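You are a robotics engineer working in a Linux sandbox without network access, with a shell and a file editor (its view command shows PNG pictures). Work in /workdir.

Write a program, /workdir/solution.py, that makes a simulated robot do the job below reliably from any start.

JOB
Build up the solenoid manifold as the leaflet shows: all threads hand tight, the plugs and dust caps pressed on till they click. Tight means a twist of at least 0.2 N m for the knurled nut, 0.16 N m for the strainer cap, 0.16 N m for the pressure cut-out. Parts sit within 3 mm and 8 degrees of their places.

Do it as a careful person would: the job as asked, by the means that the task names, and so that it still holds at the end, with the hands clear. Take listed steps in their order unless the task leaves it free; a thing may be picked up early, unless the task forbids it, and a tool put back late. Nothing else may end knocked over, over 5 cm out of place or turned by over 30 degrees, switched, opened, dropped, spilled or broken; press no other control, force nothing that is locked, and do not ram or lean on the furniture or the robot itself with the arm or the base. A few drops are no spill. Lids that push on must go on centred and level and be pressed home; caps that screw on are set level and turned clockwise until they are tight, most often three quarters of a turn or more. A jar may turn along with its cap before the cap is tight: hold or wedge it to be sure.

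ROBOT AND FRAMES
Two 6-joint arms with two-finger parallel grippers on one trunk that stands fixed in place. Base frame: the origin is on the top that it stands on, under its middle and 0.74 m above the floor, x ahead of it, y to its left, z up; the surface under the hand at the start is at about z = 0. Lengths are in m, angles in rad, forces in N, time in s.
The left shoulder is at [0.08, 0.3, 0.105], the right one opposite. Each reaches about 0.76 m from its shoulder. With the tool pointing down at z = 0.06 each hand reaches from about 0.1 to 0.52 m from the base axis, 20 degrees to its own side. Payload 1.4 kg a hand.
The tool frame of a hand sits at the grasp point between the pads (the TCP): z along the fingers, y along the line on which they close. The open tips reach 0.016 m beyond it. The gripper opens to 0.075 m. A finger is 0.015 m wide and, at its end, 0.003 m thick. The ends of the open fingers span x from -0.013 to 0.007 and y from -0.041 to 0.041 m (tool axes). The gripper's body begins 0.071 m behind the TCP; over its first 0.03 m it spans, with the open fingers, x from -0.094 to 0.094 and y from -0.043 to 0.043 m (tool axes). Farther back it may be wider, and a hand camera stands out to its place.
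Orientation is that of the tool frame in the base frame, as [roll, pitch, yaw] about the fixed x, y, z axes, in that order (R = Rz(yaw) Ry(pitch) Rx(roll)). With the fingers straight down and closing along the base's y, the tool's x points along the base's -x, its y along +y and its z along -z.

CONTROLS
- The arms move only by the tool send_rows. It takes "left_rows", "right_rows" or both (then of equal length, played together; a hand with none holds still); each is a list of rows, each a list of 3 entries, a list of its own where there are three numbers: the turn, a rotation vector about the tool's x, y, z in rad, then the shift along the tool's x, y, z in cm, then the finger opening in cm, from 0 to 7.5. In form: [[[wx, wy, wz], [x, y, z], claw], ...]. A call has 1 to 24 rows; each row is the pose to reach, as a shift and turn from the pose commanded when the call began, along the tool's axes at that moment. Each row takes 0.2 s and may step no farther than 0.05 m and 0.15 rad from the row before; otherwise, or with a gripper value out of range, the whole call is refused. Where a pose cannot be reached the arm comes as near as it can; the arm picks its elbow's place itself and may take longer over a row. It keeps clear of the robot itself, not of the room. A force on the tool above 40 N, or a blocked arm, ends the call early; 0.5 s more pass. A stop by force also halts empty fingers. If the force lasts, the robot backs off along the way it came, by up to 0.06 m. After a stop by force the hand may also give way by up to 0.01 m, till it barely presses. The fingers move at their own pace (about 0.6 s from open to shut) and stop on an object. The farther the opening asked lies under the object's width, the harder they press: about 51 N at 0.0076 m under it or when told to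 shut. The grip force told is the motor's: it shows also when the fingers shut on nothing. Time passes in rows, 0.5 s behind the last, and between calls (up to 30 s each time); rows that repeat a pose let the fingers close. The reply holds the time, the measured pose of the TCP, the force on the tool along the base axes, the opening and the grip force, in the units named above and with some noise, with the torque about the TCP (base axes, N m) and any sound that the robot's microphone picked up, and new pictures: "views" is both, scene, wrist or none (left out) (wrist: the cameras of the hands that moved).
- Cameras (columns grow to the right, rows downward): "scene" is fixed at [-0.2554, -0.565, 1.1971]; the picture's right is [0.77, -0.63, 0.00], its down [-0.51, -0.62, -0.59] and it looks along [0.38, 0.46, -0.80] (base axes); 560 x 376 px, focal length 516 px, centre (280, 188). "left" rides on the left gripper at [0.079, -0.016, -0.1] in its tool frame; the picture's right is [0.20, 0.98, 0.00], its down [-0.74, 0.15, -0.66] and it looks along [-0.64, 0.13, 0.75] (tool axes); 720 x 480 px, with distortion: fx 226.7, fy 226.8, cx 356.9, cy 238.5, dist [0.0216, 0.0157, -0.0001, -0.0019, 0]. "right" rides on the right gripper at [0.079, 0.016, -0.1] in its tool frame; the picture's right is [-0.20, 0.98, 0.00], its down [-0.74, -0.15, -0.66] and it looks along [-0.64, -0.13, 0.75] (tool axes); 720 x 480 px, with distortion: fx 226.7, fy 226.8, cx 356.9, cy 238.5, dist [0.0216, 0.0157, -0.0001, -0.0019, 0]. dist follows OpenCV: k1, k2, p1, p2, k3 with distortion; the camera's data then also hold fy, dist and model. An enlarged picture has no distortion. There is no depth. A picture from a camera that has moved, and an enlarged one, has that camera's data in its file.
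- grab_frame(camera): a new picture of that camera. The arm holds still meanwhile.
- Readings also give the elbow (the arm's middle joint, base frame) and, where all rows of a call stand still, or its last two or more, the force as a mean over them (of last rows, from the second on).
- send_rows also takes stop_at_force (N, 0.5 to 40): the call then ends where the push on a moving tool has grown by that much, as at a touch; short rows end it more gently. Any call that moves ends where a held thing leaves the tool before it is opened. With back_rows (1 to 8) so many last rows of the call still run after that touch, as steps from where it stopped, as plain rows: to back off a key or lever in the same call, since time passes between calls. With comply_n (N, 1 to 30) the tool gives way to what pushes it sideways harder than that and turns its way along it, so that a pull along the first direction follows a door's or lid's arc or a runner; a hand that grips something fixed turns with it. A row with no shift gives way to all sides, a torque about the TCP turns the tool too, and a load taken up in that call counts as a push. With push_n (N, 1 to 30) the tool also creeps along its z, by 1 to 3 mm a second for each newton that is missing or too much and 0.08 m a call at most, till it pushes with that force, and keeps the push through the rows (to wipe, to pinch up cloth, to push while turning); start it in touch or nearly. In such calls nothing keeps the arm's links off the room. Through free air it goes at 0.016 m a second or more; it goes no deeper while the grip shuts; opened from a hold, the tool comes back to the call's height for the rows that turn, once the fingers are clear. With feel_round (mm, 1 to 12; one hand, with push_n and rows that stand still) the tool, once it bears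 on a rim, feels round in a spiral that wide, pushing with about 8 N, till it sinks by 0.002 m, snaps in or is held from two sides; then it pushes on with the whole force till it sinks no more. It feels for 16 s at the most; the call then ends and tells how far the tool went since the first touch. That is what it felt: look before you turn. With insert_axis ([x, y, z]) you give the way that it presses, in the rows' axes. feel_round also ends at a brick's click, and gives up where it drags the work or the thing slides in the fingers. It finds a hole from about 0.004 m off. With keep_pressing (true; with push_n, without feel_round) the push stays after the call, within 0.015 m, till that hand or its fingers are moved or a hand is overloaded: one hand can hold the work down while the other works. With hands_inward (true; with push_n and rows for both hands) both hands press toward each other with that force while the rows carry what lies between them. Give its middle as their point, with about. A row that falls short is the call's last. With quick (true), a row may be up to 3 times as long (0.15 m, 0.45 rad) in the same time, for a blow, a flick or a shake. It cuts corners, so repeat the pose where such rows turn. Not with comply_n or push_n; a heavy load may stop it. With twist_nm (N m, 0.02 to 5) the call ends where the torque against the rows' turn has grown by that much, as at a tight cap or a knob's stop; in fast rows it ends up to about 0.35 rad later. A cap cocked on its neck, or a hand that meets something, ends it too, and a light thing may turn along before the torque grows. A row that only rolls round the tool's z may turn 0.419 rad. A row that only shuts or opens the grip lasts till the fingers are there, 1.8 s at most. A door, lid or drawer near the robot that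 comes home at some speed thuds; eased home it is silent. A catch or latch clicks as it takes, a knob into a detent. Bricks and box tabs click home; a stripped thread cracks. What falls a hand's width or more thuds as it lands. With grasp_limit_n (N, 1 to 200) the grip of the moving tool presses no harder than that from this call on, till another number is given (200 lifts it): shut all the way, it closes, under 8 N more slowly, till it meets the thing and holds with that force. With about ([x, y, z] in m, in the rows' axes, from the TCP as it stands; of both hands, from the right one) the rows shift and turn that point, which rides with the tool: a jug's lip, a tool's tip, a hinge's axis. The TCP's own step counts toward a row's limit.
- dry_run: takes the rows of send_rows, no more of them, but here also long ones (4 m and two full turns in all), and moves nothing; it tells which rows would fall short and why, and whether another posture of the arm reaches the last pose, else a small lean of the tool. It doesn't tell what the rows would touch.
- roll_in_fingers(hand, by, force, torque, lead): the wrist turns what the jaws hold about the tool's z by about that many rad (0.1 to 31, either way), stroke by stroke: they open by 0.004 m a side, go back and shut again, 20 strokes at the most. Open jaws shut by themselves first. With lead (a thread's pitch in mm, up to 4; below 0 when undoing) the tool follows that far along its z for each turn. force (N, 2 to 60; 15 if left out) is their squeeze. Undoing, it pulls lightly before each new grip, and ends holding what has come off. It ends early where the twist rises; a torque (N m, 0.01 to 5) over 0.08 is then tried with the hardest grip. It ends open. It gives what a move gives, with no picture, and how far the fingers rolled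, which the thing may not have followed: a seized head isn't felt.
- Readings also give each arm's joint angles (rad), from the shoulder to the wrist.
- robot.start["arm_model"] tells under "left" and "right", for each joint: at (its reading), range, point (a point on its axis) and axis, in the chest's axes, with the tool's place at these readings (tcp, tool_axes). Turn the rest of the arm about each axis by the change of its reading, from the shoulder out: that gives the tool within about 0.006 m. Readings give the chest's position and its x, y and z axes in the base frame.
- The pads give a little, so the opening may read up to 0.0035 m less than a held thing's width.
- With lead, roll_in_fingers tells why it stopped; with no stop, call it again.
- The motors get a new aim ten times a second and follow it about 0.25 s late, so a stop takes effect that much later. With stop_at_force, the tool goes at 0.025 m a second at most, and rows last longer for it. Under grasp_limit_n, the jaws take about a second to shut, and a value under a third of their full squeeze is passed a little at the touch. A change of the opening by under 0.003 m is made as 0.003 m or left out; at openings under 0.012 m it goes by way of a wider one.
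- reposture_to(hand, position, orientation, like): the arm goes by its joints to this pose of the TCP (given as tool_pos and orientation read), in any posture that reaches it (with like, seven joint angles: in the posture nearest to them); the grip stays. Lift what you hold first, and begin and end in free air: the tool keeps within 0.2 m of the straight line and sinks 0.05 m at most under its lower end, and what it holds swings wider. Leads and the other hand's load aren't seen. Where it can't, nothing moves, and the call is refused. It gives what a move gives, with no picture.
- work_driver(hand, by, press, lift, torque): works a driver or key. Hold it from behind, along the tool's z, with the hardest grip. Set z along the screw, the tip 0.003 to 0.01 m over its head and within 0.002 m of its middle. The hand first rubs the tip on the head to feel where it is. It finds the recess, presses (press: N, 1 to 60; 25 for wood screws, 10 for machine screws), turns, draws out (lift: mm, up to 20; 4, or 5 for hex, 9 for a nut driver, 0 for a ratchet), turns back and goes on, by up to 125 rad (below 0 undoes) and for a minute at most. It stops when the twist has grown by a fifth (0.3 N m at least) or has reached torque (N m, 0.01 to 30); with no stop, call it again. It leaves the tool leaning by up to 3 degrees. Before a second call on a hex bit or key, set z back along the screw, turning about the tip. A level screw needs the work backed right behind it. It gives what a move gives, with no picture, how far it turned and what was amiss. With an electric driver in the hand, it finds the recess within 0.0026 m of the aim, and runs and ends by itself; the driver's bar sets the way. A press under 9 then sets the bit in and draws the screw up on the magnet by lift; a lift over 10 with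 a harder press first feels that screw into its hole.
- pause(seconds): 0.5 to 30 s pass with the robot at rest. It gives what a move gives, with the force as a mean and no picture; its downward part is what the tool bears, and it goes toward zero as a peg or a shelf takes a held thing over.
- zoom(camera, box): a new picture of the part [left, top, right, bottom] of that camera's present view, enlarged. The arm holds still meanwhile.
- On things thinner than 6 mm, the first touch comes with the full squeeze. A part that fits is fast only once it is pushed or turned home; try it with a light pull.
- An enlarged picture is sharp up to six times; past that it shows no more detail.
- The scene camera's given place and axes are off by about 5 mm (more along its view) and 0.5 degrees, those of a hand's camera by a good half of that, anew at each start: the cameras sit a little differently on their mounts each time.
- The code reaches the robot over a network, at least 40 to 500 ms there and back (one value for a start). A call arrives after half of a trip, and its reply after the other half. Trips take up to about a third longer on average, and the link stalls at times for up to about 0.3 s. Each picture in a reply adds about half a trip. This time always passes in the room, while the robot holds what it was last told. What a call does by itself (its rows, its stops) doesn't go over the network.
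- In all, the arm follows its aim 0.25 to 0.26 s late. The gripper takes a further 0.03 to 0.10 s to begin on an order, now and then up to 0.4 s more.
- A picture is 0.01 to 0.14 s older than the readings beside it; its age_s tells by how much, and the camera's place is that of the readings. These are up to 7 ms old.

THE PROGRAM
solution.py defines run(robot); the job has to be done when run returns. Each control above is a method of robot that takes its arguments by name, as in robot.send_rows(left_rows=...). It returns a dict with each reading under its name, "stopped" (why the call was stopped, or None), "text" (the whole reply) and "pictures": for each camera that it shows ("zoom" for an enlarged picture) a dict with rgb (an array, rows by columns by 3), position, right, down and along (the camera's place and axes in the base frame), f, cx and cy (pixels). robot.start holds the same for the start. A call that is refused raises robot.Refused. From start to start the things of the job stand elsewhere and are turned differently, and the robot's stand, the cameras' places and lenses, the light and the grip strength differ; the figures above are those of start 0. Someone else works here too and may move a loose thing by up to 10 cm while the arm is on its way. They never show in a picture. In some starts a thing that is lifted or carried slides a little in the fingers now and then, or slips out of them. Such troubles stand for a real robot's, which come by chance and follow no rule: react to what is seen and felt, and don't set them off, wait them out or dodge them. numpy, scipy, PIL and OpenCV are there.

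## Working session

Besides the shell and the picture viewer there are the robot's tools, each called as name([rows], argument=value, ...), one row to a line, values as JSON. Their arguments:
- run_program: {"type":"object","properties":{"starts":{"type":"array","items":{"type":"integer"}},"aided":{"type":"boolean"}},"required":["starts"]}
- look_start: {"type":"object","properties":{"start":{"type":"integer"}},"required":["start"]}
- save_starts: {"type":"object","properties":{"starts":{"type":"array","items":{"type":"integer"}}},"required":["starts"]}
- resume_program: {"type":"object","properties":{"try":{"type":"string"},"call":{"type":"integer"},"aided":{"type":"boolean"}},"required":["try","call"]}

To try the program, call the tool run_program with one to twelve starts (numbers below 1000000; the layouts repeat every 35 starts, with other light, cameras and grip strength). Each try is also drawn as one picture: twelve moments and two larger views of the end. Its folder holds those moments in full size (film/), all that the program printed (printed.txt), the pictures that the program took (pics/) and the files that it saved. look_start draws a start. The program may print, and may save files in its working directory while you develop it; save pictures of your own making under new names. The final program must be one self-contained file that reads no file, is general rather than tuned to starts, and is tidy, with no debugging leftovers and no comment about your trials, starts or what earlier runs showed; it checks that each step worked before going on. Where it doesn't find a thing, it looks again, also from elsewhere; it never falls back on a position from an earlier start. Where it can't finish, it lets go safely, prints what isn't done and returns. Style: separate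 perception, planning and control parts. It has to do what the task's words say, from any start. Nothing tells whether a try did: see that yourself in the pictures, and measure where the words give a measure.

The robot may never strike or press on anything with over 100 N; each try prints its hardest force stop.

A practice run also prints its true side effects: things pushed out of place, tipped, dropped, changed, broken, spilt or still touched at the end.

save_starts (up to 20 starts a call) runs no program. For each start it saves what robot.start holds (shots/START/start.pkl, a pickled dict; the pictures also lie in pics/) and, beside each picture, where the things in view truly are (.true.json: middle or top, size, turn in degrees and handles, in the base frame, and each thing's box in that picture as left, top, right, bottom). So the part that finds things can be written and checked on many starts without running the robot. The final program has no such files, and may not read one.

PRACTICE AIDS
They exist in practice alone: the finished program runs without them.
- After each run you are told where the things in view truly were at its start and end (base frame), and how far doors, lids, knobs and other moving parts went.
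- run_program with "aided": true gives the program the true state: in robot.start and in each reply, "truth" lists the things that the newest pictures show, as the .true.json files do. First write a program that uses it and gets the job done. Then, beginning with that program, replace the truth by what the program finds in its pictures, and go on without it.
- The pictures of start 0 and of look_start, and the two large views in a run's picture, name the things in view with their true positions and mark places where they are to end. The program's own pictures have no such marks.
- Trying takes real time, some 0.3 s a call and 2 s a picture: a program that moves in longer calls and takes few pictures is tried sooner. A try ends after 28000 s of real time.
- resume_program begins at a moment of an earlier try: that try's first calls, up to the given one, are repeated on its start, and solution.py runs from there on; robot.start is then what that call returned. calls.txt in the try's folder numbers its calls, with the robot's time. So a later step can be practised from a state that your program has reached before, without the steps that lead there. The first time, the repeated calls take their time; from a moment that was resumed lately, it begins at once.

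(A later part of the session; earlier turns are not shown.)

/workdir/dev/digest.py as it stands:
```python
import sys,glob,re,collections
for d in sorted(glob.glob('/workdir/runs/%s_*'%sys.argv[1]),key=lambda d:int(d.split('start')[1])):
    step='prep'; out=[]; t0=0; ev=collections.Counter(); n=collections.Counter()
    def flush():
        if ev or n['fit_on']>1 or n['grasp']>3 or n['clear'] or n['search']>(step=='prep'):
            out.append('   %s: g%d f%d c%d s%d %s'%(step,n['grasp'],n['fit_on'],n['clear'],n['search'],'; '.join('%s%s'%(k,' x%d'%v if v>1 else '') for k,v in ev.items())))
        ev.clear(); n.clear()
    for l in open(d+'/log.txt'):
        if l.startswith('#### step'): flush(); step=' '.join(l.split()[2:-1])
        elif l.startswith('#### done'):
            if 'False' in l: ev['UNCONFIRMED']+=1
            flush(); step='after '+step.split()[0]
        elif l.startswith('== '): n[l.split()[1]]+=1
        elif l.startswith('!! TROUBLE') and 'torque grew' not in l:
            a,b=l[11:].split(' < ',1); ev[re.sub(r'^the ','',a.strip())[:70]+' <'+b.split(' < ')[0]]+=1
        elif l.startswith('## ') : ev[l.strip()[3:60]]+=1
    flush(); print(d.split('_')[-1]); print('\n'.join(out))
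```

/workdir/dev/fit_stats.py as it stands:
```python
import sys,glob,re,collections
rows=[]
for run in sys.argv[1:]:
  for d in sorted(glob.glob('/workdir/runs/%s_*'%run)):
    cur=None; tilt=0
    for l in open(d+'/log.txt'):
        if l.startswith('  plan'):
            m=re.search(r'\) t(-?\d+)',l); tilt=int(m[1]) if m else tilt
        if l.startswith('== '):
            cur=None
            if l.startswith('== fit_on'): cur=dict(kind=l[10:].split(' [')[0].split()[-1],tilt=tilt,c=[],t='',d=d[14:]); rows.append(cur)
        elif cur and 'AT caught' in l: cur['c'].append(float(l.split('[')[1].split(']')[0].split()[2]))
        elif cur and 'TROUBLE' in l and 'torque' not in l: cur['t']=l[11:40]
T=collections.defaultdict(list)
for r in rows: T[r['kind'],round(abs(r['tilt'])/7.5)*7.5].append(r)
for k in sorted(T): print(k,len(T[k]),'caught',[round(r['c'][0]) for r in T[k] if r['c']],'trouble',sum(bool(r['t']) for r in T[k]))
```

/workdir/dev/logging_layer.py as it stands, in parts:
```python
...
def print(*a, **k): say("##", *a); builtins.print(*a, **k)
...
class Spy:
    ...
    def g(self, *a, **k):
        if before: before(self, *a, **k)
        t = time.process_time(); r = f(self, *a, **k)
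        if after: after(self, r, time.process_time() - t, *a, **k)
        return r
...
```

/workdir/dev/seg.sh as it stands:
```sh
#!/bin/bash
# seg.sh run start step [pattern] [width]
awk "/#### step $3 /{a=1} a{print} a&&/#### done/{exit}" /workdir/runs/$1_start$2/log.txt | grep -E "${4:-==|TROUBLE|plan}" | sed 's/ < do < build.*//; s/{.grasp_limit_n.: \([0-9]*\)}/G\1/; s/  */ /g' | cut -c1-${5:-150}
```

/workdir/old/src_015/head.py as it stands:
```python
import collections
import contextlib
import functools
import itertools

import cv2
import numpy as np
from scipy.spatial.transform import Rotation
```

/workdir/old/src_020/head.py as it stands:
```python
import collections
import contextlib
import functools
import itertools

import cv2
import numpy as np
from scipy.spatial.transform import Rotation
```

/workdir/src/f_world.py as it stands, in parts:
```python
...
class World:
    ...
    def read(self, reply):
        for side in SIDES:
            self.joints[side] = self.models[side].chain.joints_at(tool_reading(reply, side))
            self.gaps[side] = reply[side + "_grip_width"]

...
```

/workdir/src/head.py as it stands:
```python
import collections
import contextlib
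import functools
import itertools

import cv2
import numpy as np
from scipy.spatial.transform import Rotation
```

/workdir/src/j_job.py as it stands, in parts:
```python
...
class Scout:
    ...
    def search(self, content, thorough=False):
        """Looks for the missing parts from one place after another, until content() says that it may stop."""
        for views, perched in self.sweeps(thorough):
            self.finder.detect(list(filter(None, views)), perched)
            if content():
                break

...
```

run_program(starts=[11,14,15,19,40,43,77,72], aided=true)

```text
start 11: the program ran to its end; ended at 594 s after 389 calls; force stops 0; side effects: none; picture: runs/037_start11/film.png
truly, at the start (base frame, m): seal ring middle [0.293, 0.129, 0.004], turned -33.0 degrees; valve coil middle [0.307, 0.32, 0.02], turned 58.0 degrees; seal ring middle [0.543, 0.54, 0.004], turned -162.0 degrees; valve coil middle [0.334, 0.675, 0.02], turned -95.0 degrees; seal ring middle [0.549, 0.388, 0.004], turned -58.0 degrees; valve coil middle [0.331, 0.481, 0.02], turned -164.0 degrees; mesh strainer middle [0.638, 0.517, 0.024], turned -7.0 degrees; knurled nut middle [0.366, -0.231, 0.008], turned -115.0 degrees; coil plug middle [0.459, 0.04, 0.013], turned 52.0 degrees; knurled nut middle [0.26, 0.053, 0.008], turned 136.0 degrees; coil plug middle [0.283, 0.062, 0.013], turned -155.0 degrees; knurled nut middle [0.226, 0.132, 0.008], turned -158.0 degrees; coil plug middle [0.415, -0.11, 0.013], turned -92.0 degrees; strainer cap middle [0.46, 0.699, 0.014], turned -171.0 degrees; pressure cut-out middle [0.491, 0.226, 0.013], turned -65.0 degrees; dust cap middle [0.213, -0.139, 0.008], turned 60.0 degrees
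truly, at the end (base frame, m): seal ring middle [0.385, 0.288, 0.052], turned 71.0 degrees; valve coil middle [0.307, 0.32, 0.02], turned 58.0 degrees; seal ring middle [0.365, 0.145, 0.052], turned 150.0 degrees; valve coil middle [0.334, 0.675, 0.02], turned -95.0 degrees; seal ring middle [0.375, 0.217, 0.052], turned 42.0 degrees; valve coil middle [0.331, 0.481, 0.02], turned -164.0 degrees; mesh strainer middle [0.638, 0.517, 0.024], turned -7.0 degrees; knurled nut middle [0.366, -0.231, 0.008], turned -115.0 degrees; coil plug middle [0.459, 0.04, 0.013], turned 52.0 degrees; knurled nut middle [0.26, 0.053, 0.008], turned 136.0 degrees; coil plug middle [0.283, 0.062, 0.013], turned -155.0 degrees; knurled nut middle [0.226, 0.132, 0.008], turned -158.0 degrees; coil plug middle [0.415, -0.11, 0.013], turned -92.0 degrees; strainer cap middle [0.46, 0.699, 0.014], turned -171.0 degrees; pressure cut-out middle [0.491, 0.226, 0.013], turned -65.0 degrees; dust cap middle [0.213, -0.139, 0.008], turned 60.0 degrees
end 594s cpu 90

start 14: the program ran to its end; ended at 707 s after 404 calls; force stops 0; side effects: none; picture: runs/037_start14/film.png
truly, at the start (base frame, m): seal ring middle [0.347, 0.421, 0.004], turned -25.0 degrees; valve coil middle [0.351, 0.242, 0.02], turned 66.0 degrees; seal ring middle [0.244, 0.282, 0.004], turned -94.0 degrees; valve coil middle [0.187, 0.361, 0.02], turned -53.0 degrees; seal ring middle [0.023, 0.143, 0.004], turned 168.0 degrees; valve coil middle [0.475, 0.269, 0.02], turned -52.0 degrees; mesh strainer middle [0.421, 0.407, 0.024], turned 46.0 degrees; knurled nut middle [0.069, -0.092, 0.008], turned 129.0 degrees; coil plug middle [0.451, -0.004, 0.013], turned 13.0 degrees; knurled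 nut middle [0.24, -0.081, 0.008], turned -77.0 degrees; coil plug middle [0.174, -0.314, 0.013], turned -16.0 degrees; knurled nut middle [0.234, -0.164, 0.008], turned -158.0 degrees; coil plug middle [0.213, -0.407, 0.013], turned -4.0 degrees; strainer cap middle [0.233, 0.083, 0.014], turned 46.0 degrees; pressure cut-out middle [0.458, -0.093, 0.013], turned -131.0 degrees; dust cap middle [0.304, -0.55, 0.008], turned -52.0 degrees
truly, at the end (base frame, m): seal ring middle [0.318, -0.108, 0.052], turned 92.0 degrees; valve coil middle [0.351, 0.242, 0.02], turned 66.0 degrees; seal ring middle [0.318, -0.036, 0.052], turned 151.0 degrees; valve coil middle [0.187, 0.361, 0.02], turned -53.0 degrees; seal ring middle [0.319, 0.036, 0.052], turned 74.0 degrees; valve coil middle [0.475, 0.269, 0.02], turned -52.0 degrees; mesh strainer middle [0.421, 0.407, 0.024], turned 46.0 degrees; knurled nut middle [0.069, -0.092, 0.008], turned 129.0 degrees; coil plug middle [0.451, -0.004, 0.013], turned 13.0 degrees; knurled nut middle [0.24, -0.081, 0.008], turned -77.0 degrees; coil plug middle [0.174, -0.314, 0.013], turned -16.0 degrees; knurled nut middle [0.234, -0.164, 0.008], turned -158.0 degrees; coil plug middle [0.213, -0.407, 0.013], turned -4.0 degrees; strainer cap middle [0.233, 0.083, 0.014], turned 46.0 degrees; pressure cut-out middle [0.458, -0.093, 0.013], turned -131.0 degrees; dust cap middle [0.304, -0.55, 0.008], turned -52.0 degrees
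end 706s cpu 111

start 15: the program ran to its end; ended at 764 s after 450 calls; force stops 0; side effects: none; picture: runs/037_start15/film.png
truly, at the start (base frame, m): seal ring middle [0.535, 0.392, 0.004], turned -109.0 degrees; valve coil middle [0.398, 0.481, 0.02], turned 97.0 degrees; seal ring middle [0.399, 0.373, 0.004], turned -82.0 degrees; valve coil middle [0.134, 0.466, 0.02], turned 58.0 degrees; seal ring middle [0.463, 0.121, 0.004], turned 178.0 degrees; valve coil middle [0.231, 0.232, 0.02], turned 86.0 degrees; mesh strainer middle [0.254, 0.403, 0.024], turned 158.0 degrees; knurled nut middle [0.138, 0.169, 0.008], turned -54.0 degrees; knurled nut middle [0.505, -0.305, 0.008], turned 87.0 degrees; coil plug middle [0.464, -0.006, 0.013], turned 126.0 degrees; knurled nut middle [0.232, 0.135, 0.008], turned 150.0 degrees; coil plug middle [0.21, -0.058, 0.013], turned 55.0 degrees; strainer cap middle [0.478, 0.063, 0.014], turned -55.0 degrees; pressure cut-out middle [0.351, -0.27, 0.013], turned 120.0 degrees; dust cap middle [0.158, 0.097, 0.008], turned -63.0 degrees; dust cap middle [0.117, -0.128, 0.008], turned 127.0 degrees
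truly, at the end (base frame, m): seal ring middle [0.341, 0.03, 0.052], turned -165.0 degrees; valve coil middle [0.398, 0.481, 0.02], turned 97.0 degrees; seal ring middle [0.356, 0.1, 0.052], turned -90.0 degrees; valve coil middle [0.134, 0.466, 0.02], turned 58.0 degrees; seal ring middle [0.37, 0.171, 0.052], turned 169.0 degrees; valve coil middle [0.231, 0.232, 0.02], turned 86.0 degrees; mesh strainer middle [0.254, 0.403, 0.024], turned 158.0 degrees; knurled nut middle [0.138, 0.169, 0.008], turned -54.0 degrees; knurled nut middle [0.505, -0.305, 0.008], turned 87.0 degrees; coil plug middle [0.464, -0.006, 0.013], turned 126.0 degrees; knurled nut middle [0.232, 0.135, 0.008], turned 150.0 degrees; coil plug middle [0.21, -0.058, 0.013], turned 55.0 degrees; strainer cap middle [0.478, 0.063, 0.014], turned -55.0 degrees; pressure cut-out middle [0.351, -0.27, 0.013], turned 120.0 degrees; dust cap middle [0.158, 0.097, 0.008], turned -63.0 degrees; dust cap middle [0.117, -0.128, 0.008], turned 127.0 degrees
end 763s cpu 123

start 19: the program ran to its end; ended at 691 s after 406 calls; force stops 0; side effects: none; picture: runs/037_start19/film.png
truly, at the start (base frame, m): seal ring middle [0.223, 0.695, 0.004], turned -18.0 degrees; valve coil middle [0.441, 0.475, 0.02], turned -117.0 degrees; seal ring middle [0.286, 0.299, 0.004], turned 141.0 degrees; valve coil middle [0.277, 0.445, 0.02], turned -163.0 degrees; seal ring middle [0.533, 0.604, 0.004], turned 106.0 degrees; valve coil middle [0.487, 0.758, 0.02], turned 63.0 degrees; mesh strainer middle [0.251, 0.545, 0.024], turned 123.0 degrees; knurled nut middle [0.354, -0.083, 0.008], turned -66.0 degrees; coil plug middle [0.424, -0.128, 0.013], turned 75.0 degrees; knurled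 nut middle [0.486, -0.04, 0.008], turned 163.0 degrees; coil plug middle [0.208, 0.02, 0.013], turned 29.0 degrees; knurled nut middle [0.08, -0.027, 0.008], turned 118.0 degrees; coil plug middle [0.29, -0.223, 0.013], turned -103.0 degrees; strainer cap middle [0.145, 0.504, 0.014], turned 134.0 degrees; pressure cut-out middle [0.172, -0.053, 0.013], turned 70.0 degrees; dust cap middle [0.43, 0.048, 0.008], turned -37.0 degrees
truly, at the end (base frame, m): seal ring middle [0.334, 0.177, 0.052], turned -116.0 degrees; valve coil middle [0.441, 0.475, 0.02], turned -117.0 degrees; seal ring middle [0.362, 0.319, 0.052], turned 62.0 degrees; valve coil middle [0.277, 0.445, 0.02], turned -163.0 degrees; seal ring middle [0.348, 0.248, 0.052], turned 68.0 degrees; valve coil middle [0.487, 0.758, 0.02], turned 63.0 degrees; mesh strainer middle [0.251, 0.545, 0.024], turned 123.0 degrees; knurled nut middle [0.354, -0.083, 0.008], turned -66.0 degrees; coil plug middle [0.424, -0.128, 0.013], turned 75.0 degrees; knurled nut middle [0.486, -0.04, 0.008], turned 163.0 degrees; coil plug middle [0.208, 0.02, 0.013], turned 29.0 degrees; knurled nut middle [0.08, -0.027, 0.008], turned 118.0 degrees; coil plug middle [0.29, -0.223, 0.013], turned -103.0 degrees; strainer cap middle [0.145, 0.504, 0.014], turned 134.0 degrees; pressure cut-out middle [0.172, -0.053, 0.013], turned 70.0 degrees; dust cap middle [0.43, 0.048, 0.008], turned -37.0 degrees
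end 690s cpu 102

start 40: the program ran to its end; ended at 1437 s after 913 calls; force stops 0; side effects: none; picture: runs/037_start40/film.png
truly, at the start (base frame, m): seal ring middle [0.501, 0.482, 0.004], turned 78.0 degrees; valve coil middle [0.263, 0.527, 0.02], turned 118.0 degrees; seal ring middle [0.336, 0.503, 0.004], turned 175.0 degrees; valve coil middle [0.398, 0.629, 0.02], turned 5.0 degrees; seal ring middle [0.318, 0.597, 0.004], turned 1.0 degrees; valve coil middle [0.321, 0.688, 0.02], turned -8.0 degrees; mesh strainer middle [0.104, 0.594, 0.024], turned -123.0 degrees; knurled nut middle [0.37, -0.024, 0.008], turned -16.0 degrees; coil plug middle [0.201, 0.201, 0.013], turned -109.0 degrees; knurled nut middle [0.083, -0.064, 0.008], turned 171.0 degrees; coil plug middle [0.413, -0.136, 0.013], turned 31.0 degrees; knurled nut middle [0.251, -0.214, 0.008], turned -148.0 degrees; coil plug middle [0.339, -0.149, 0.013], turned 9.0 degrees; strainer cap middle [0.412, 0.516, 0.014], turned -177.0 degrees; pressure cut-out middle [0.278, 0.232, 0.013], turned -112.0 degrees; dust cap middle [0.104, 0.129, 0.008], turned -176.0 degrees
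truly, at the end (base frame, m): seal ring middle [0.341, 0.264, 0.052], turned 55.0 degrees; valve coil middle [0.263, 0.527, 0.02], turned 118.0 degrees; seal ring middle [0.35, 0.335, 0.052], turned 37.0 degrees; valve coil middle [0.398, 0.629, 0.02], turned 5.0 degrees; seal ring middle [0.341, 0.264, 0.06], turned 69.0 degrees; valve coil middle [0.392, 0.739, 0.02], turned -7.0 degrees; mesh strainer middle [0.104, 0.594, 0.024], turned -123.0 degrees; knurled nut middle [0.37, -0.024, 0.008], turned -16.0 degrees; coil plug middle [0.201, 0.201, 0.013], turned -109.0 degrees; knurled nut middle [0.083, -0.064, 0.008], turned 171.0 degrees; coil plug middle [0.413, -0.136, 0.013], turned 31.0 degrees; knurled nut middle [0.251, -0.214, 0.008], turned -148.0 degrees; coil plug middle [0.339, -0.149, 0.013], turned 9.0 degrees; strainer cap middle [0.412, 0.516, 0.014], turned -177.0 degrees; pressure cut-out middle [0.278, 0.232, 0.013], turned -112.0 degrees; dust cap middle [0.104, 0.129, 0.008], turned -176.0 degrees
Gave up: no seal ring is to be found.
end 1437s cpu 491

start 43: the program ran to its end; ended at 848 s after 544 calls; force stops 0; side effects: none; picture: runs/037_start43/film.png
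truly, at the start (base frame, m): seal ring middle [0.313, 0.324, 0.004], turned 5.0 degrees; valve coil middle [0.236, 0.032, 0.02], turned 149.0 degrees; seal ring middle [0.126, 0.159, 0.004], turned -172.0 degrees; valve coil middle [0.399, 0.198, 0.02], turned -169.0 degrees; seal ring middle [0.205, 0.103, 0.004], turned 122.0 degrees; valve coil middle [0.307, 0.184, 0.02], turned 72.0 degrees; mesh strainer middle [0.577, 0.206, 0.024], turned 163.0 degrees; knurled nut middle [0.239, -0.07, 0.008], turned -127.0 degrees; coil plug middle [0.402, -0.261, 0.021], turned 62.0 degrees; knurled nut middle [0.221, -0.446, 0.008], turned 28.0 degrees; coil plug middle [0.454, -0.505, 0.013], turned 135.0 degrees; knurled nut middle [0.591, -0.374, 0.008], turned 80.0 degrees; coil plug middle [0.278, -0.296, 0.013], turned 51.0 degrees; strainer cap middle [0.435, 0.286, 0.014], turned -136.0 degrees; pressure cut-out middle [0.237, -0.218, 0.013], turned 106.0 degrees; dust cap middle [0.448, -0.279, 0.008], turned -12.0 degrees
truly, at the end (base frame, m): seal ring middle [0.344, -0.13, 0.052], turned -69.0 degrees; valve coil middle [0.236, 0.032, 0.02], turned 149.0 degrees; seal ring middle [0.34, -0.058, 0.052], turned -154.0 degrees; valve coil middle [0.399, 0.198, 0.02], turned -169.0 degrees; seal ring middle [0.337, 0.014, 0.052], turned 36.0 degrees; valve coil middle [0.307, 0.184, 0.02], turned 72.0 degrees; mesh strainer middle [0.577, 0.206, 0.024], turned 163.0 degrees; knurled nut middle [0.239, -0.07, 0.008], turned -127.0 degrees; coil plug middle [0.402, -0.261, 0.021], turned 62.0 degrees; knurled nut middle [0.221, -0.446, 0.008], turned 28.0 degrees; coil plug middle [0.454, -0.505, 0.013], turned 135.0 degrees; knurled nut middle [0.591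, -0.374, 0.008], turned 80.0 degrees; coil plug middle [0.278, -0.296, 0.013], turned 51.0 degrees; strainer cap middle [0.435, 0.286, 0.014], turned -136.0 degrees; pressure cut-out middle [0.237, -0.218, 0.013], turned 106.0 degrees; dust cap middle [0.448, -0.279, 0.008], turned -12.0 degrees
end 848s cpu 115

start 77: the program ran to its end; ended at 543 s after 383 calls; force stops 0; side effects: none; picture: runs/037_start77/film.png
truly, at the start (base frame, m): valve coil middle [0.063, -0.133, 0.02], turned -33.0 degrees; valve coil middle [0.224, 0.316, 0.02], turned -169.0 degrees; valve coil middle [0.234, 0.215, 0.02], turned 106.0 degrees; mesh strainer middle [0.229, 0.11, 0.024], turned 137.0 degrees; knurled nut middle [0.291, -0.522, 0.008], turned 103.0 degrees; coil plug middle [0.231, -0.338, 0.013], turned -107.0 degrees; knurled nut middle [0.511, -0.527, 0.008], turned 128.0 degrees; coil plug middle [0.285, -0.445, 0.013], turned -20.0 degrees; knurled nut middle [0.146, -0.286, 0.008], turned -26.0 degrees; coil plug middle [0.454, -0.26, 0.013], turned -128.0 degrees; strainer cap middle [0.11, 0.197, 0.014], turned -178.0 degrees; pressure cut-out middle [0.429, -0.43, 0.013], turned 11.0 degrees; dust cap middle [0.236, -0.228, 0.008], turned 7.0 degrees; dust cap middle [0.228, -0.548, 0.008], turned -12.0 degrees; plug holder middle [0.348, -0.457, 0.011], turned -82.0 degrees; leaflet middle [0.607, -0.221, 0.133], turned -85.0 degrees
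truly, at the end (base frame, m): seal ring middle [0.34, -0.208, 0.052], turned -126.0 degrees; valve coil middle [0.063, -0.133, 0.02], turned -33.0 degrees; seal ring middle [0.321, -0.065, 0.052], turned -150.0 degrees; valve coil middle [0.224, 0.316, 0.02], turned -169.0 degrees; seal ring middle [0.33, -0.137, 0.052], turned -35.0 degrees; valve coil middle [0.234, 0.215, 0.02], turned 106.0 degrees; mesh strainer middle [0.229, 0.11, 0.024], turned 137.0 degrees; knurled nut middle [0.291, -0.522, 0.008], turned 103.0 degrees; coil plug middle [0.231, -0.338, 0.013], turned -107.0 degrees; knurled nut middle [0.511, -0.527, 0.008], turned 128.0 degrees; coil plug middle [0.285, -0.445, 0.013], turned -20.0 degrees; knurled nut middle [0.146, -0.286, 0.008], turned -26.0 degrees; coil plug middle [0.454, -0.26, 0.013], turned -128.0 degrees; strainer cap middle [0.11, 0.197, 0.014], turned -178.0 degrees; pressure cut-out middle [0.429, -0.43, 0.013], turned 11.0 degrees; dust cap middle [0.236, -0.228, 0.008], turned 7.0 degrees
end 543s cpu 84

start 72: the program ran to its end; ended at 778 s after 478 calls; force stops 0; side effects: none; picture: runs/037_start72/film.png
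truly, at the start (base frame, m): seal ring middle [0.233, 0.61, 0.004], turned -48.0 degrees; valve coil middle [0.295, 0.448, 0.02], turned 114.0 degrees; seal ring middle [0.558, 0.517, 0.004], turned 151.0 degrees; valve coil middle [0.15, 0.525, 0.02], turned 3.0 degrees; seal ring middle [0.328, 0.585, 0.004], turned -102.0 degrees; valve coil middle [0.2, 0.368, 0.02], turned -135.0 degrees; mesh strainer middle [0.611, 0.567, 0.024], turned 114.0 degrees; knurled nut middle [0.14, -0.125, 0.008], turned -72.0 degrees; coil plug middle [0.269, 0.009, 0.013], turned -157.0 degrees; knurled nut middle [0.227, 0.178, 0.008], turned 137.0 degrees; coil plug middle [0.245, -0.174, 0.013], turned 155.0 degrees; knurled nut middle [0.407, -0.074, 0.008], turned 119.0 degrees; coil plug middle [0.405, -0.248, 0.013], turned -47.0 degrees; strainer cap middle [0.293, 0.314, 0.014], turned 75.0 degrees; pressure cut-out middle [0.231, 0.248, 0.013], turned -81.0 degrees; dust cap middle [0.59, -0.128, 0.008], turned -147.0 degrees
truly, at the end (base frame, m): seal ring middle [0.358, 0.15, 0.052], turned 96.0 degrees; valve coil middle [0.295, 0.448, 0.02], turned 114.0 degrees; seal ring middle [0.364, 0.222, 0.052], turned 107.0 degrees; valve coil middle [0.15, 0.525, 0.02], turned 3.0 degrees; seal ring middle [0.369, 0.294, 0.052], turned -140.0 degrees; valve coil middle [0.2, 0.368, 0.02], turned -135.0 degrees; mesh strainer middle [0.611, 0.567, 0.024], turned 114.0 degrees; knurled nut middle [0.14, -0.125, 0.008], turned -72.0 degrees; coil plug middle [0.269, 0.009, 0.013], turned -157.0 degrees; knurled nut middle [0.227, 0.178, 0.008], turned 137.0 degrees; coil plug middle [0.245, -0.174, 0.013], turned 155.0 degrees; knurled nut middle [0.407, -0.074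, 0.008], turned 119.0 degrees; coil plug middle [0.405, -0.248, 0.013], turned -47.0 degrees; strainer cap middle [0.293, 0.314, 0.014], turned 75.0 degrees; dust cap middle [0.59, -0.128, 0.008], turned -147.0 degrees; dust cap middle [0.157, -0.024, 0.008], turned -82.0 degrees
end 777s cpu 97
```

```bash
cd /workdir; python3 - <<'EOF'
import glob,re
for d in sorted(glob.glob('runs/037_*')):
    L=open(d+'/log.txt').read().split('\n'); cur='';ng=0;out=[];pg='';sq=0;G=[]
    for i,l in enumerate(L):
        if l.startswith('== '): cur=l
        if 'SQUEEZE' in l: sq=l.split()[-1]
        if l.startswith('== grasp'): ng+=1
        if l.startswith('== carry') and (not G or G[-1][0]!=ng): G.append((ng,sq[0]+':'+pg))
        if l.startswith('[') and ' send ' in l:
            if 'held thing left' in l: out.append('#%d sq%s %s t%s prev(%s) now(%s)'%(ng,sq,' '.join(cur.split('[')[0].split()[1:2]),re.search(r' (\d+)s\]',l).group(1),pg,' '.join(re.search(r'gap (\S+) g (\S+)',l).groups())))
            pg='/'.join(re.search(r'gap (\S+) g (\S+)',l).groups())
    print(d[5:],ng,'|',' | '.join(out)); print('    ',' '.join(g[1] for g in G[:6]))
EOF
python3 dev/fit_stats.py 037; python3 dev/digest.py 037 | grep "ring:" | cut -c1-200; for s in 7 8; do dev/seg.sh 037 40 $s "==|TROUBLE|SEATED|AT " 170 | head -40; done
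```

```text
037_start11 13 | 
     1:22.0/4.1 3:22.5/3.3 1:22.4/3.5 3:22.7/2.8 1:23.5/2.0 3:22.0/4.3
037_start14 14 | #10 sq3.5 grasp t472 prev(22.4/2.8) now(0.0 44.8)
     1:21.1/3.2 3:20.8/3.2 1:20.8/3.3 3:20.5/3.9 1:20.8/3.3 3:22.4/2.5
037_start15 14 | 
     1:23.7/1.1 3:20.7/6.8 1:22.9/1.7 3:21.1/5.0 1:21.1/4.8 3:21.1/4.2
037_start19 14 | 
     1:22.6/2.7 3:22.9/2.4 1:22.6/2.6 3:21.5/4.2 1:22.9/1.7 3:22.6/2.8
037_start40 14 | #12 sq3.5 fit_on t541 prev(24.4/3.1) now(22.9 7.5)
     1:22.6/1.9 3:21.8/2.9 1:22.2/2.4 3:19.2/7.2 1:21.5/3.4 3:21.5/3.2
037_start43 18 | #4 sq3.5 grasp t208 prev(22.4/2.7) now(11.8 0.2) | #12 sq3.5 carry t443 prev(22.4/2.3) now(8.4 0.0)
     1:22.3/1.2 3:20.6/3.2 1:22.9/2.5 3:20.9/3.7 1:22.6/2.3 3:20.5/3.1
037_start72 13 | 
     1:20.6/5.2 3:20.6/4.5 1:23.1/1.5 3:19.6/6.3 1:22.7/1.5 3:21.0/3.8
037_start77 13 | 
     1:22.6/2.9 3:22.2/2.7 1:21.2/3.7 3:20.9/4.1 1:21.1/3.8 3:21.1/3.6
('ring', 0.0) 22 caught [78, 105, 93, 86] trouble 6
('ring', 7.5) 10 caught [86, 82, 96, 80] trouble 4
('ring', 15.0) 2 caught [84, 83] trouble 0
('ring', 22.5) 1 caught [80] trouble 1
   7 seal ring: g2 f3 c1 s0 a pose is out of reach <joints_for x2
   6 seal ring: g1 f2 c0 s0 seal ring catches on its seat <lower
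   7 seal ring: g3 f4 c1 s3 stopped in row 4 (left hand): the held thing left the tool; the comman <send; seal ring did not stay on its seat <looks_seated; seal ring is not where it was <inspect x2; s
   8 seal ring: g0 f0 c0 s1 there is no free way <travel x2; no seal ring is to be found <choose; Gave up: no seal ring is to be found.; end 1437s cpu 491
   6 seal ring: g2 f1 c0 s1 stopped in row 7 (left hand): the held thing left the tool; the comman <send
   7 seal ring: g2 f3 c1 s0 seal ring catches on its seat <lower x2
   8 seal ring: g3 f2 c0 s0 
   7 seal ring: g1 f2 c0 s0 seal ring catches on its seat <lower
   8 seal ring: g1 f2 c0 s0 seal ring catches on its seat <lower
   6 seal ring: g1 f2 c0 s0 seal ring catches on its seat <lower
== inspect seal ring [508.1 470.5 4. ] 484s
== grasp seal ring [498.7 474.3 4.1] 490s
== carry seal ring [498.5 472.9 45. ] 505s
== carry seal ring [352.5 254.4 115.9] 510s
== fit_on seal ring [345.7 255.1 119.4] 511s
 AT hover [ -0.6 0.1 112.7] tilt [ 0.2 -0.2] turn 0.00
 AT hover [ 0.3 -0.3 108.1] tilt [0. 0.2] turn -0.00
 AT lower [ 1.1 -0.8 100.3] tilt [-0.2 0.2] turn -0.00
 AT hover [ 0.7 -0.7 100.1] tilt [-0. -0.1] turn 0.00
 AT caught [-0.9 2.6 85.7] tilt [ 0.4 -1.4] turn 0.00
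 AT stir [-1. 2.4 85.4] tilt [ 0.4 -0.6] turn 0.00
 AT caught [-1.1 3.9 81.2] tilt [ 0.4 -0.8] turn 0.00
 AT stir [-0.8 3.7 80.2] tilt [ 0.3 -0.8] turn 0.01
!! TROUBLE stopped in row 4 (left hand): the held thing left the tool; the commanded pose is now the measured o < send < follow < glide < lower < fit_on < do < _subset < 
== looks_seated seal ring [345.7 253.1 52.1] 544s
!! TROUBLE the seal ring did not stay on its seat < looks_seated < do < _subset < run < <module> < _run_code < _run_module_as_main
== search {} ['seal ring']
== searched; missing []
== inspect seal ring [254.1 91.2 11.4] 606s
!! TROUBLE the seal ring is not where it was < inspect < bring < do < _subset < run < <module> < _run_code < _run_module_as_main
== search {} ['seal ring']
== searched; missing []
== inspect seal ring [260.9 91.7 11.5] 714s
!! TROUBLE the seal ring is not where it was < inspect < bring < do < _subset < run < <module> < _run_code < _run_module_as_main
== search {} ['seal ring']
== searched; missing ['seal ring']
== inspect seal ring [325.5 585.6 4. ] 845s
== grasp seal ring [324. 584. 4.] 851s
== carry seal ring [324.1 582.1 40.6] 868s
== carry seal ring [350.5 252.5 116.4] 876s
== fit_on seal ring [345.2 253.8 117.2] 877s
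 AT hover [ -0.8 0.4 112.4] tilt [ 0. -0.5] turn -0.00
 AT hover [ 0.2 0.4 108.7] tilt [ 0. -0.2] turn 0.00
 AT lower [ -0.2 -0.4 103.2] tilt [-0. -0.5] turn 0.00
!! TROUBLE the seal ring has shifted between the fingers < fit_on < do < _subset < run < <module> < _run_code < _run_module_as_main
== clear seal ring [345.2 252.7 115.3] 887s
== carry seal ring [345.2 252.7 115.3] 890s
== set_down seal ring [228.3 338.1 49.1] 894s
== inspect seal ring [228. 339. 4.] 901s
== grasp seal ring [227. 334.9 4. ] 903s
== search {'thorough': True} ['seal ring']
!! TROUBLE there is no free way < travel < look_with < look_at < sweeps < search < choose < do < _subset < run < <module> < _run_code < _run_mod
!! TROUBLE there is no free way < travel < look_with < look_at < sweeps < search < choose < do < _subset < run < <module> < _run_code < _run_mod
== searched; missing ['seal ring']
!! TROUBLE no seal ring is to be found < choose < do < _subset < run < <module> < _run_code < _run_module_as_main
```

```bash
cd /workdir && ls && wc -l src/*.py && cat build.sh && ls -d run*/* tries/* 2>/dev/null | tail -12; dev/seg.sh 037 40 7 | head -80
```

```text
__pycache__
build.sh
dev
old
pics
runs
shots
solution.py
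src
start0
tools
   222 src/a_geometry.py
   242 src/b_models.py
    79 src/c_kinematics.py
   264 src/d_vision.py
   136 src/e_belief.py
   299 src/f_world.py
   207 src/g_finder.py
   383 src/h_planning.py
     9 src/head.py
   291 src/i_control.py
   440 src/j_job.py
  2572 total
#!/bin/bash
# usage: build.sh [dev files...]  -> solution.py
cd /workdir
python3 - "$@" <<'P'
import sys,glob
parts=[open(f).read().strip('\n') for f in ['src/head.py']+sorted(glob.glob('src/[a-z]_*.py'))+sys.argv[1:]]
open('solution.py','w').write('\n\n\n'.join(parts).replace('Rotation\n\n\n# ===','Rotation\n\n# ===')+'\n')
P
python3 -m py_compile solution.py && wc -l solution.py
runs/036_start76
runs/036_start77
runs/036_start82
runs/036_start88
runs/037_start11
runs/037_start14
runs/037_start15
runs/037_start19
runs/037_start40
runs/037_start43
runs/037_start72
runs/037_start77
 plan seal ring cpu 0.4 l(0.507 0.470) t-15 o9 c1.7 | l(0.345 0.253) t-14 o4 c2.7
== inspect seal ring [508.1 470.5 4. ] 484s
 plan seal ring cpu 0.2 l(0.498 0.474) t-15 o9 c1.0 | l(0.345 0.253) t-14 o4 c2.7
== grasp seal ring [498.7 474.3 4.1] 490s
 plan seal ring cpu 0.1 l(0.345 0.253) t-15 o4 c2.4
== carry seal ring [498.5 472.9 45. ] 505s
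 plan seal ring cpu 0.1 l(0.341 0.254) t-11 o4 c1.7
== carry seal ring [352.5 254.4 115.9] 510s
== fit_on seal ring [345.7 255.1 119.4] 511s
!! TROUBLE stopped in row 4 (left hand): the held thing left the tool; the commanded pose is now the measured o < send < follow < glide < lower < fit_
== looks_seated seal ring [345.7 253.1 52.1] 544s
!! TROUBLE the seal ring did not stay on its seat < looks_seated < do < _subset < run < <module> < _run_code < _run_module_as_main
== search {} ['seal ring']
== searched; missing []
 plan seal ring cpu 0.3 l(0.244 0.092) t-48 o9 c2.0 | l(0.346 0.253) t0 o4 c2.0
== inspect seal ring [254.1 91.2 11.4] 606s
!! TROUBLE the seal ring is not where it was < inspect < bring < do < _subset < run < <module> < _run_code < _run_module_as_main
== search {} ['seal ring']
== searched; missing []
 plan seal ring cpu 0.3 l(0.251 0.092) t-49 o5 c2.3 | l(0.346 0.253) t0 o4 c2.1
== inspect seal ring [260.9 91.7 11.5] 714s
!! TROUBLE the seal ring is not where it was < inspect < bring < do < _subset < run < <module> < _run_code < _run_module_as_main
== search {} ['seal ring']
== searched; missing ['seal ring']
 plan seal ring cpu 0.3 l(0.324 0.584) t-7 o9 c1.7 | l(0.344 0.253) t-7 o4 c1.3
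== inspect seal ring [325.5 585.6 4. ] 845s
 plan seal ring cpu 0.2 l(0.323 0.583) t-7 o9 c1.1 | l(0.344 0.253) t-7 o4 c1.3
== grasp seal ring [324. 584. 4.] 851s
 plan seal ring cpu 0.1 l(0.344 0.253) t-7 o4 c1.3
== carry seal ring [324.1 582.1 40.6] 868s
 plan seal ring cpu 0.1 l(0.342 0.253) t-4 o4 c1.1
== carry seal ring [350.5 252.5 116.4] 876s
== fit_on seal ring [345.2 253.8 117.2] 877s
!! TROUBLE the seal ring has shifted between the fingers < fit_on < do < _subset < run < <module> < _run_code < _run_module_as_main
== clear seal ring [345.2 252.7 115.3] 887s
 plan seal ring cpu 0.8 l(0.225 0.333) t-2 o9 c0.6
== carry seal ring [345.2 252.7 115.3] 890s
== set_down seal ring [228.3 338.1 49.1] 894s
 plan seal ring cpu 0.3 l(0.227 0.337) t-7 o9 c1.1 | l(0.344 0.253) t-7 o4 c1.3
== inspect seal ring [228. 339. 4.] 901s
 plan seal ring cpu 0.3 l(0.226 0.333) t-7 o9 c1.2 | l(0.344 0.253) t-7 o4 c1.3
== grasp seal ring [227. 334.9 4. ] 903s
 plan seal ring cpu 0.1 l(0.345 0.253) t-7 o4 c1.3
== carry seal ring [226.8 333.3 42.5] 920s
 plan seal ring cpu 0.1 l(0.343 0.253) t-3 o4 c1.1
== carry seal ring [348.9 253.8 116.2] 925s
== fit_on seal ring [345.1 253.9 116.8] 926s
!! TROUBLE a pose is out of reach < joints_for < follow < glide < settle < hover < fit_on < do < _subset < run < <module> < _run_code < _run_modul
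 plan seal ring cpu 0.1 l(0.346 0.252) t6 o4 c3.1
== carry seal ring [344.5 252.4 118.2] 949s
== fit_on seal ring [346. 253.5 120.3] 954s
== looks_seated seal ring [345.7 252.8 52.1] 993s
```

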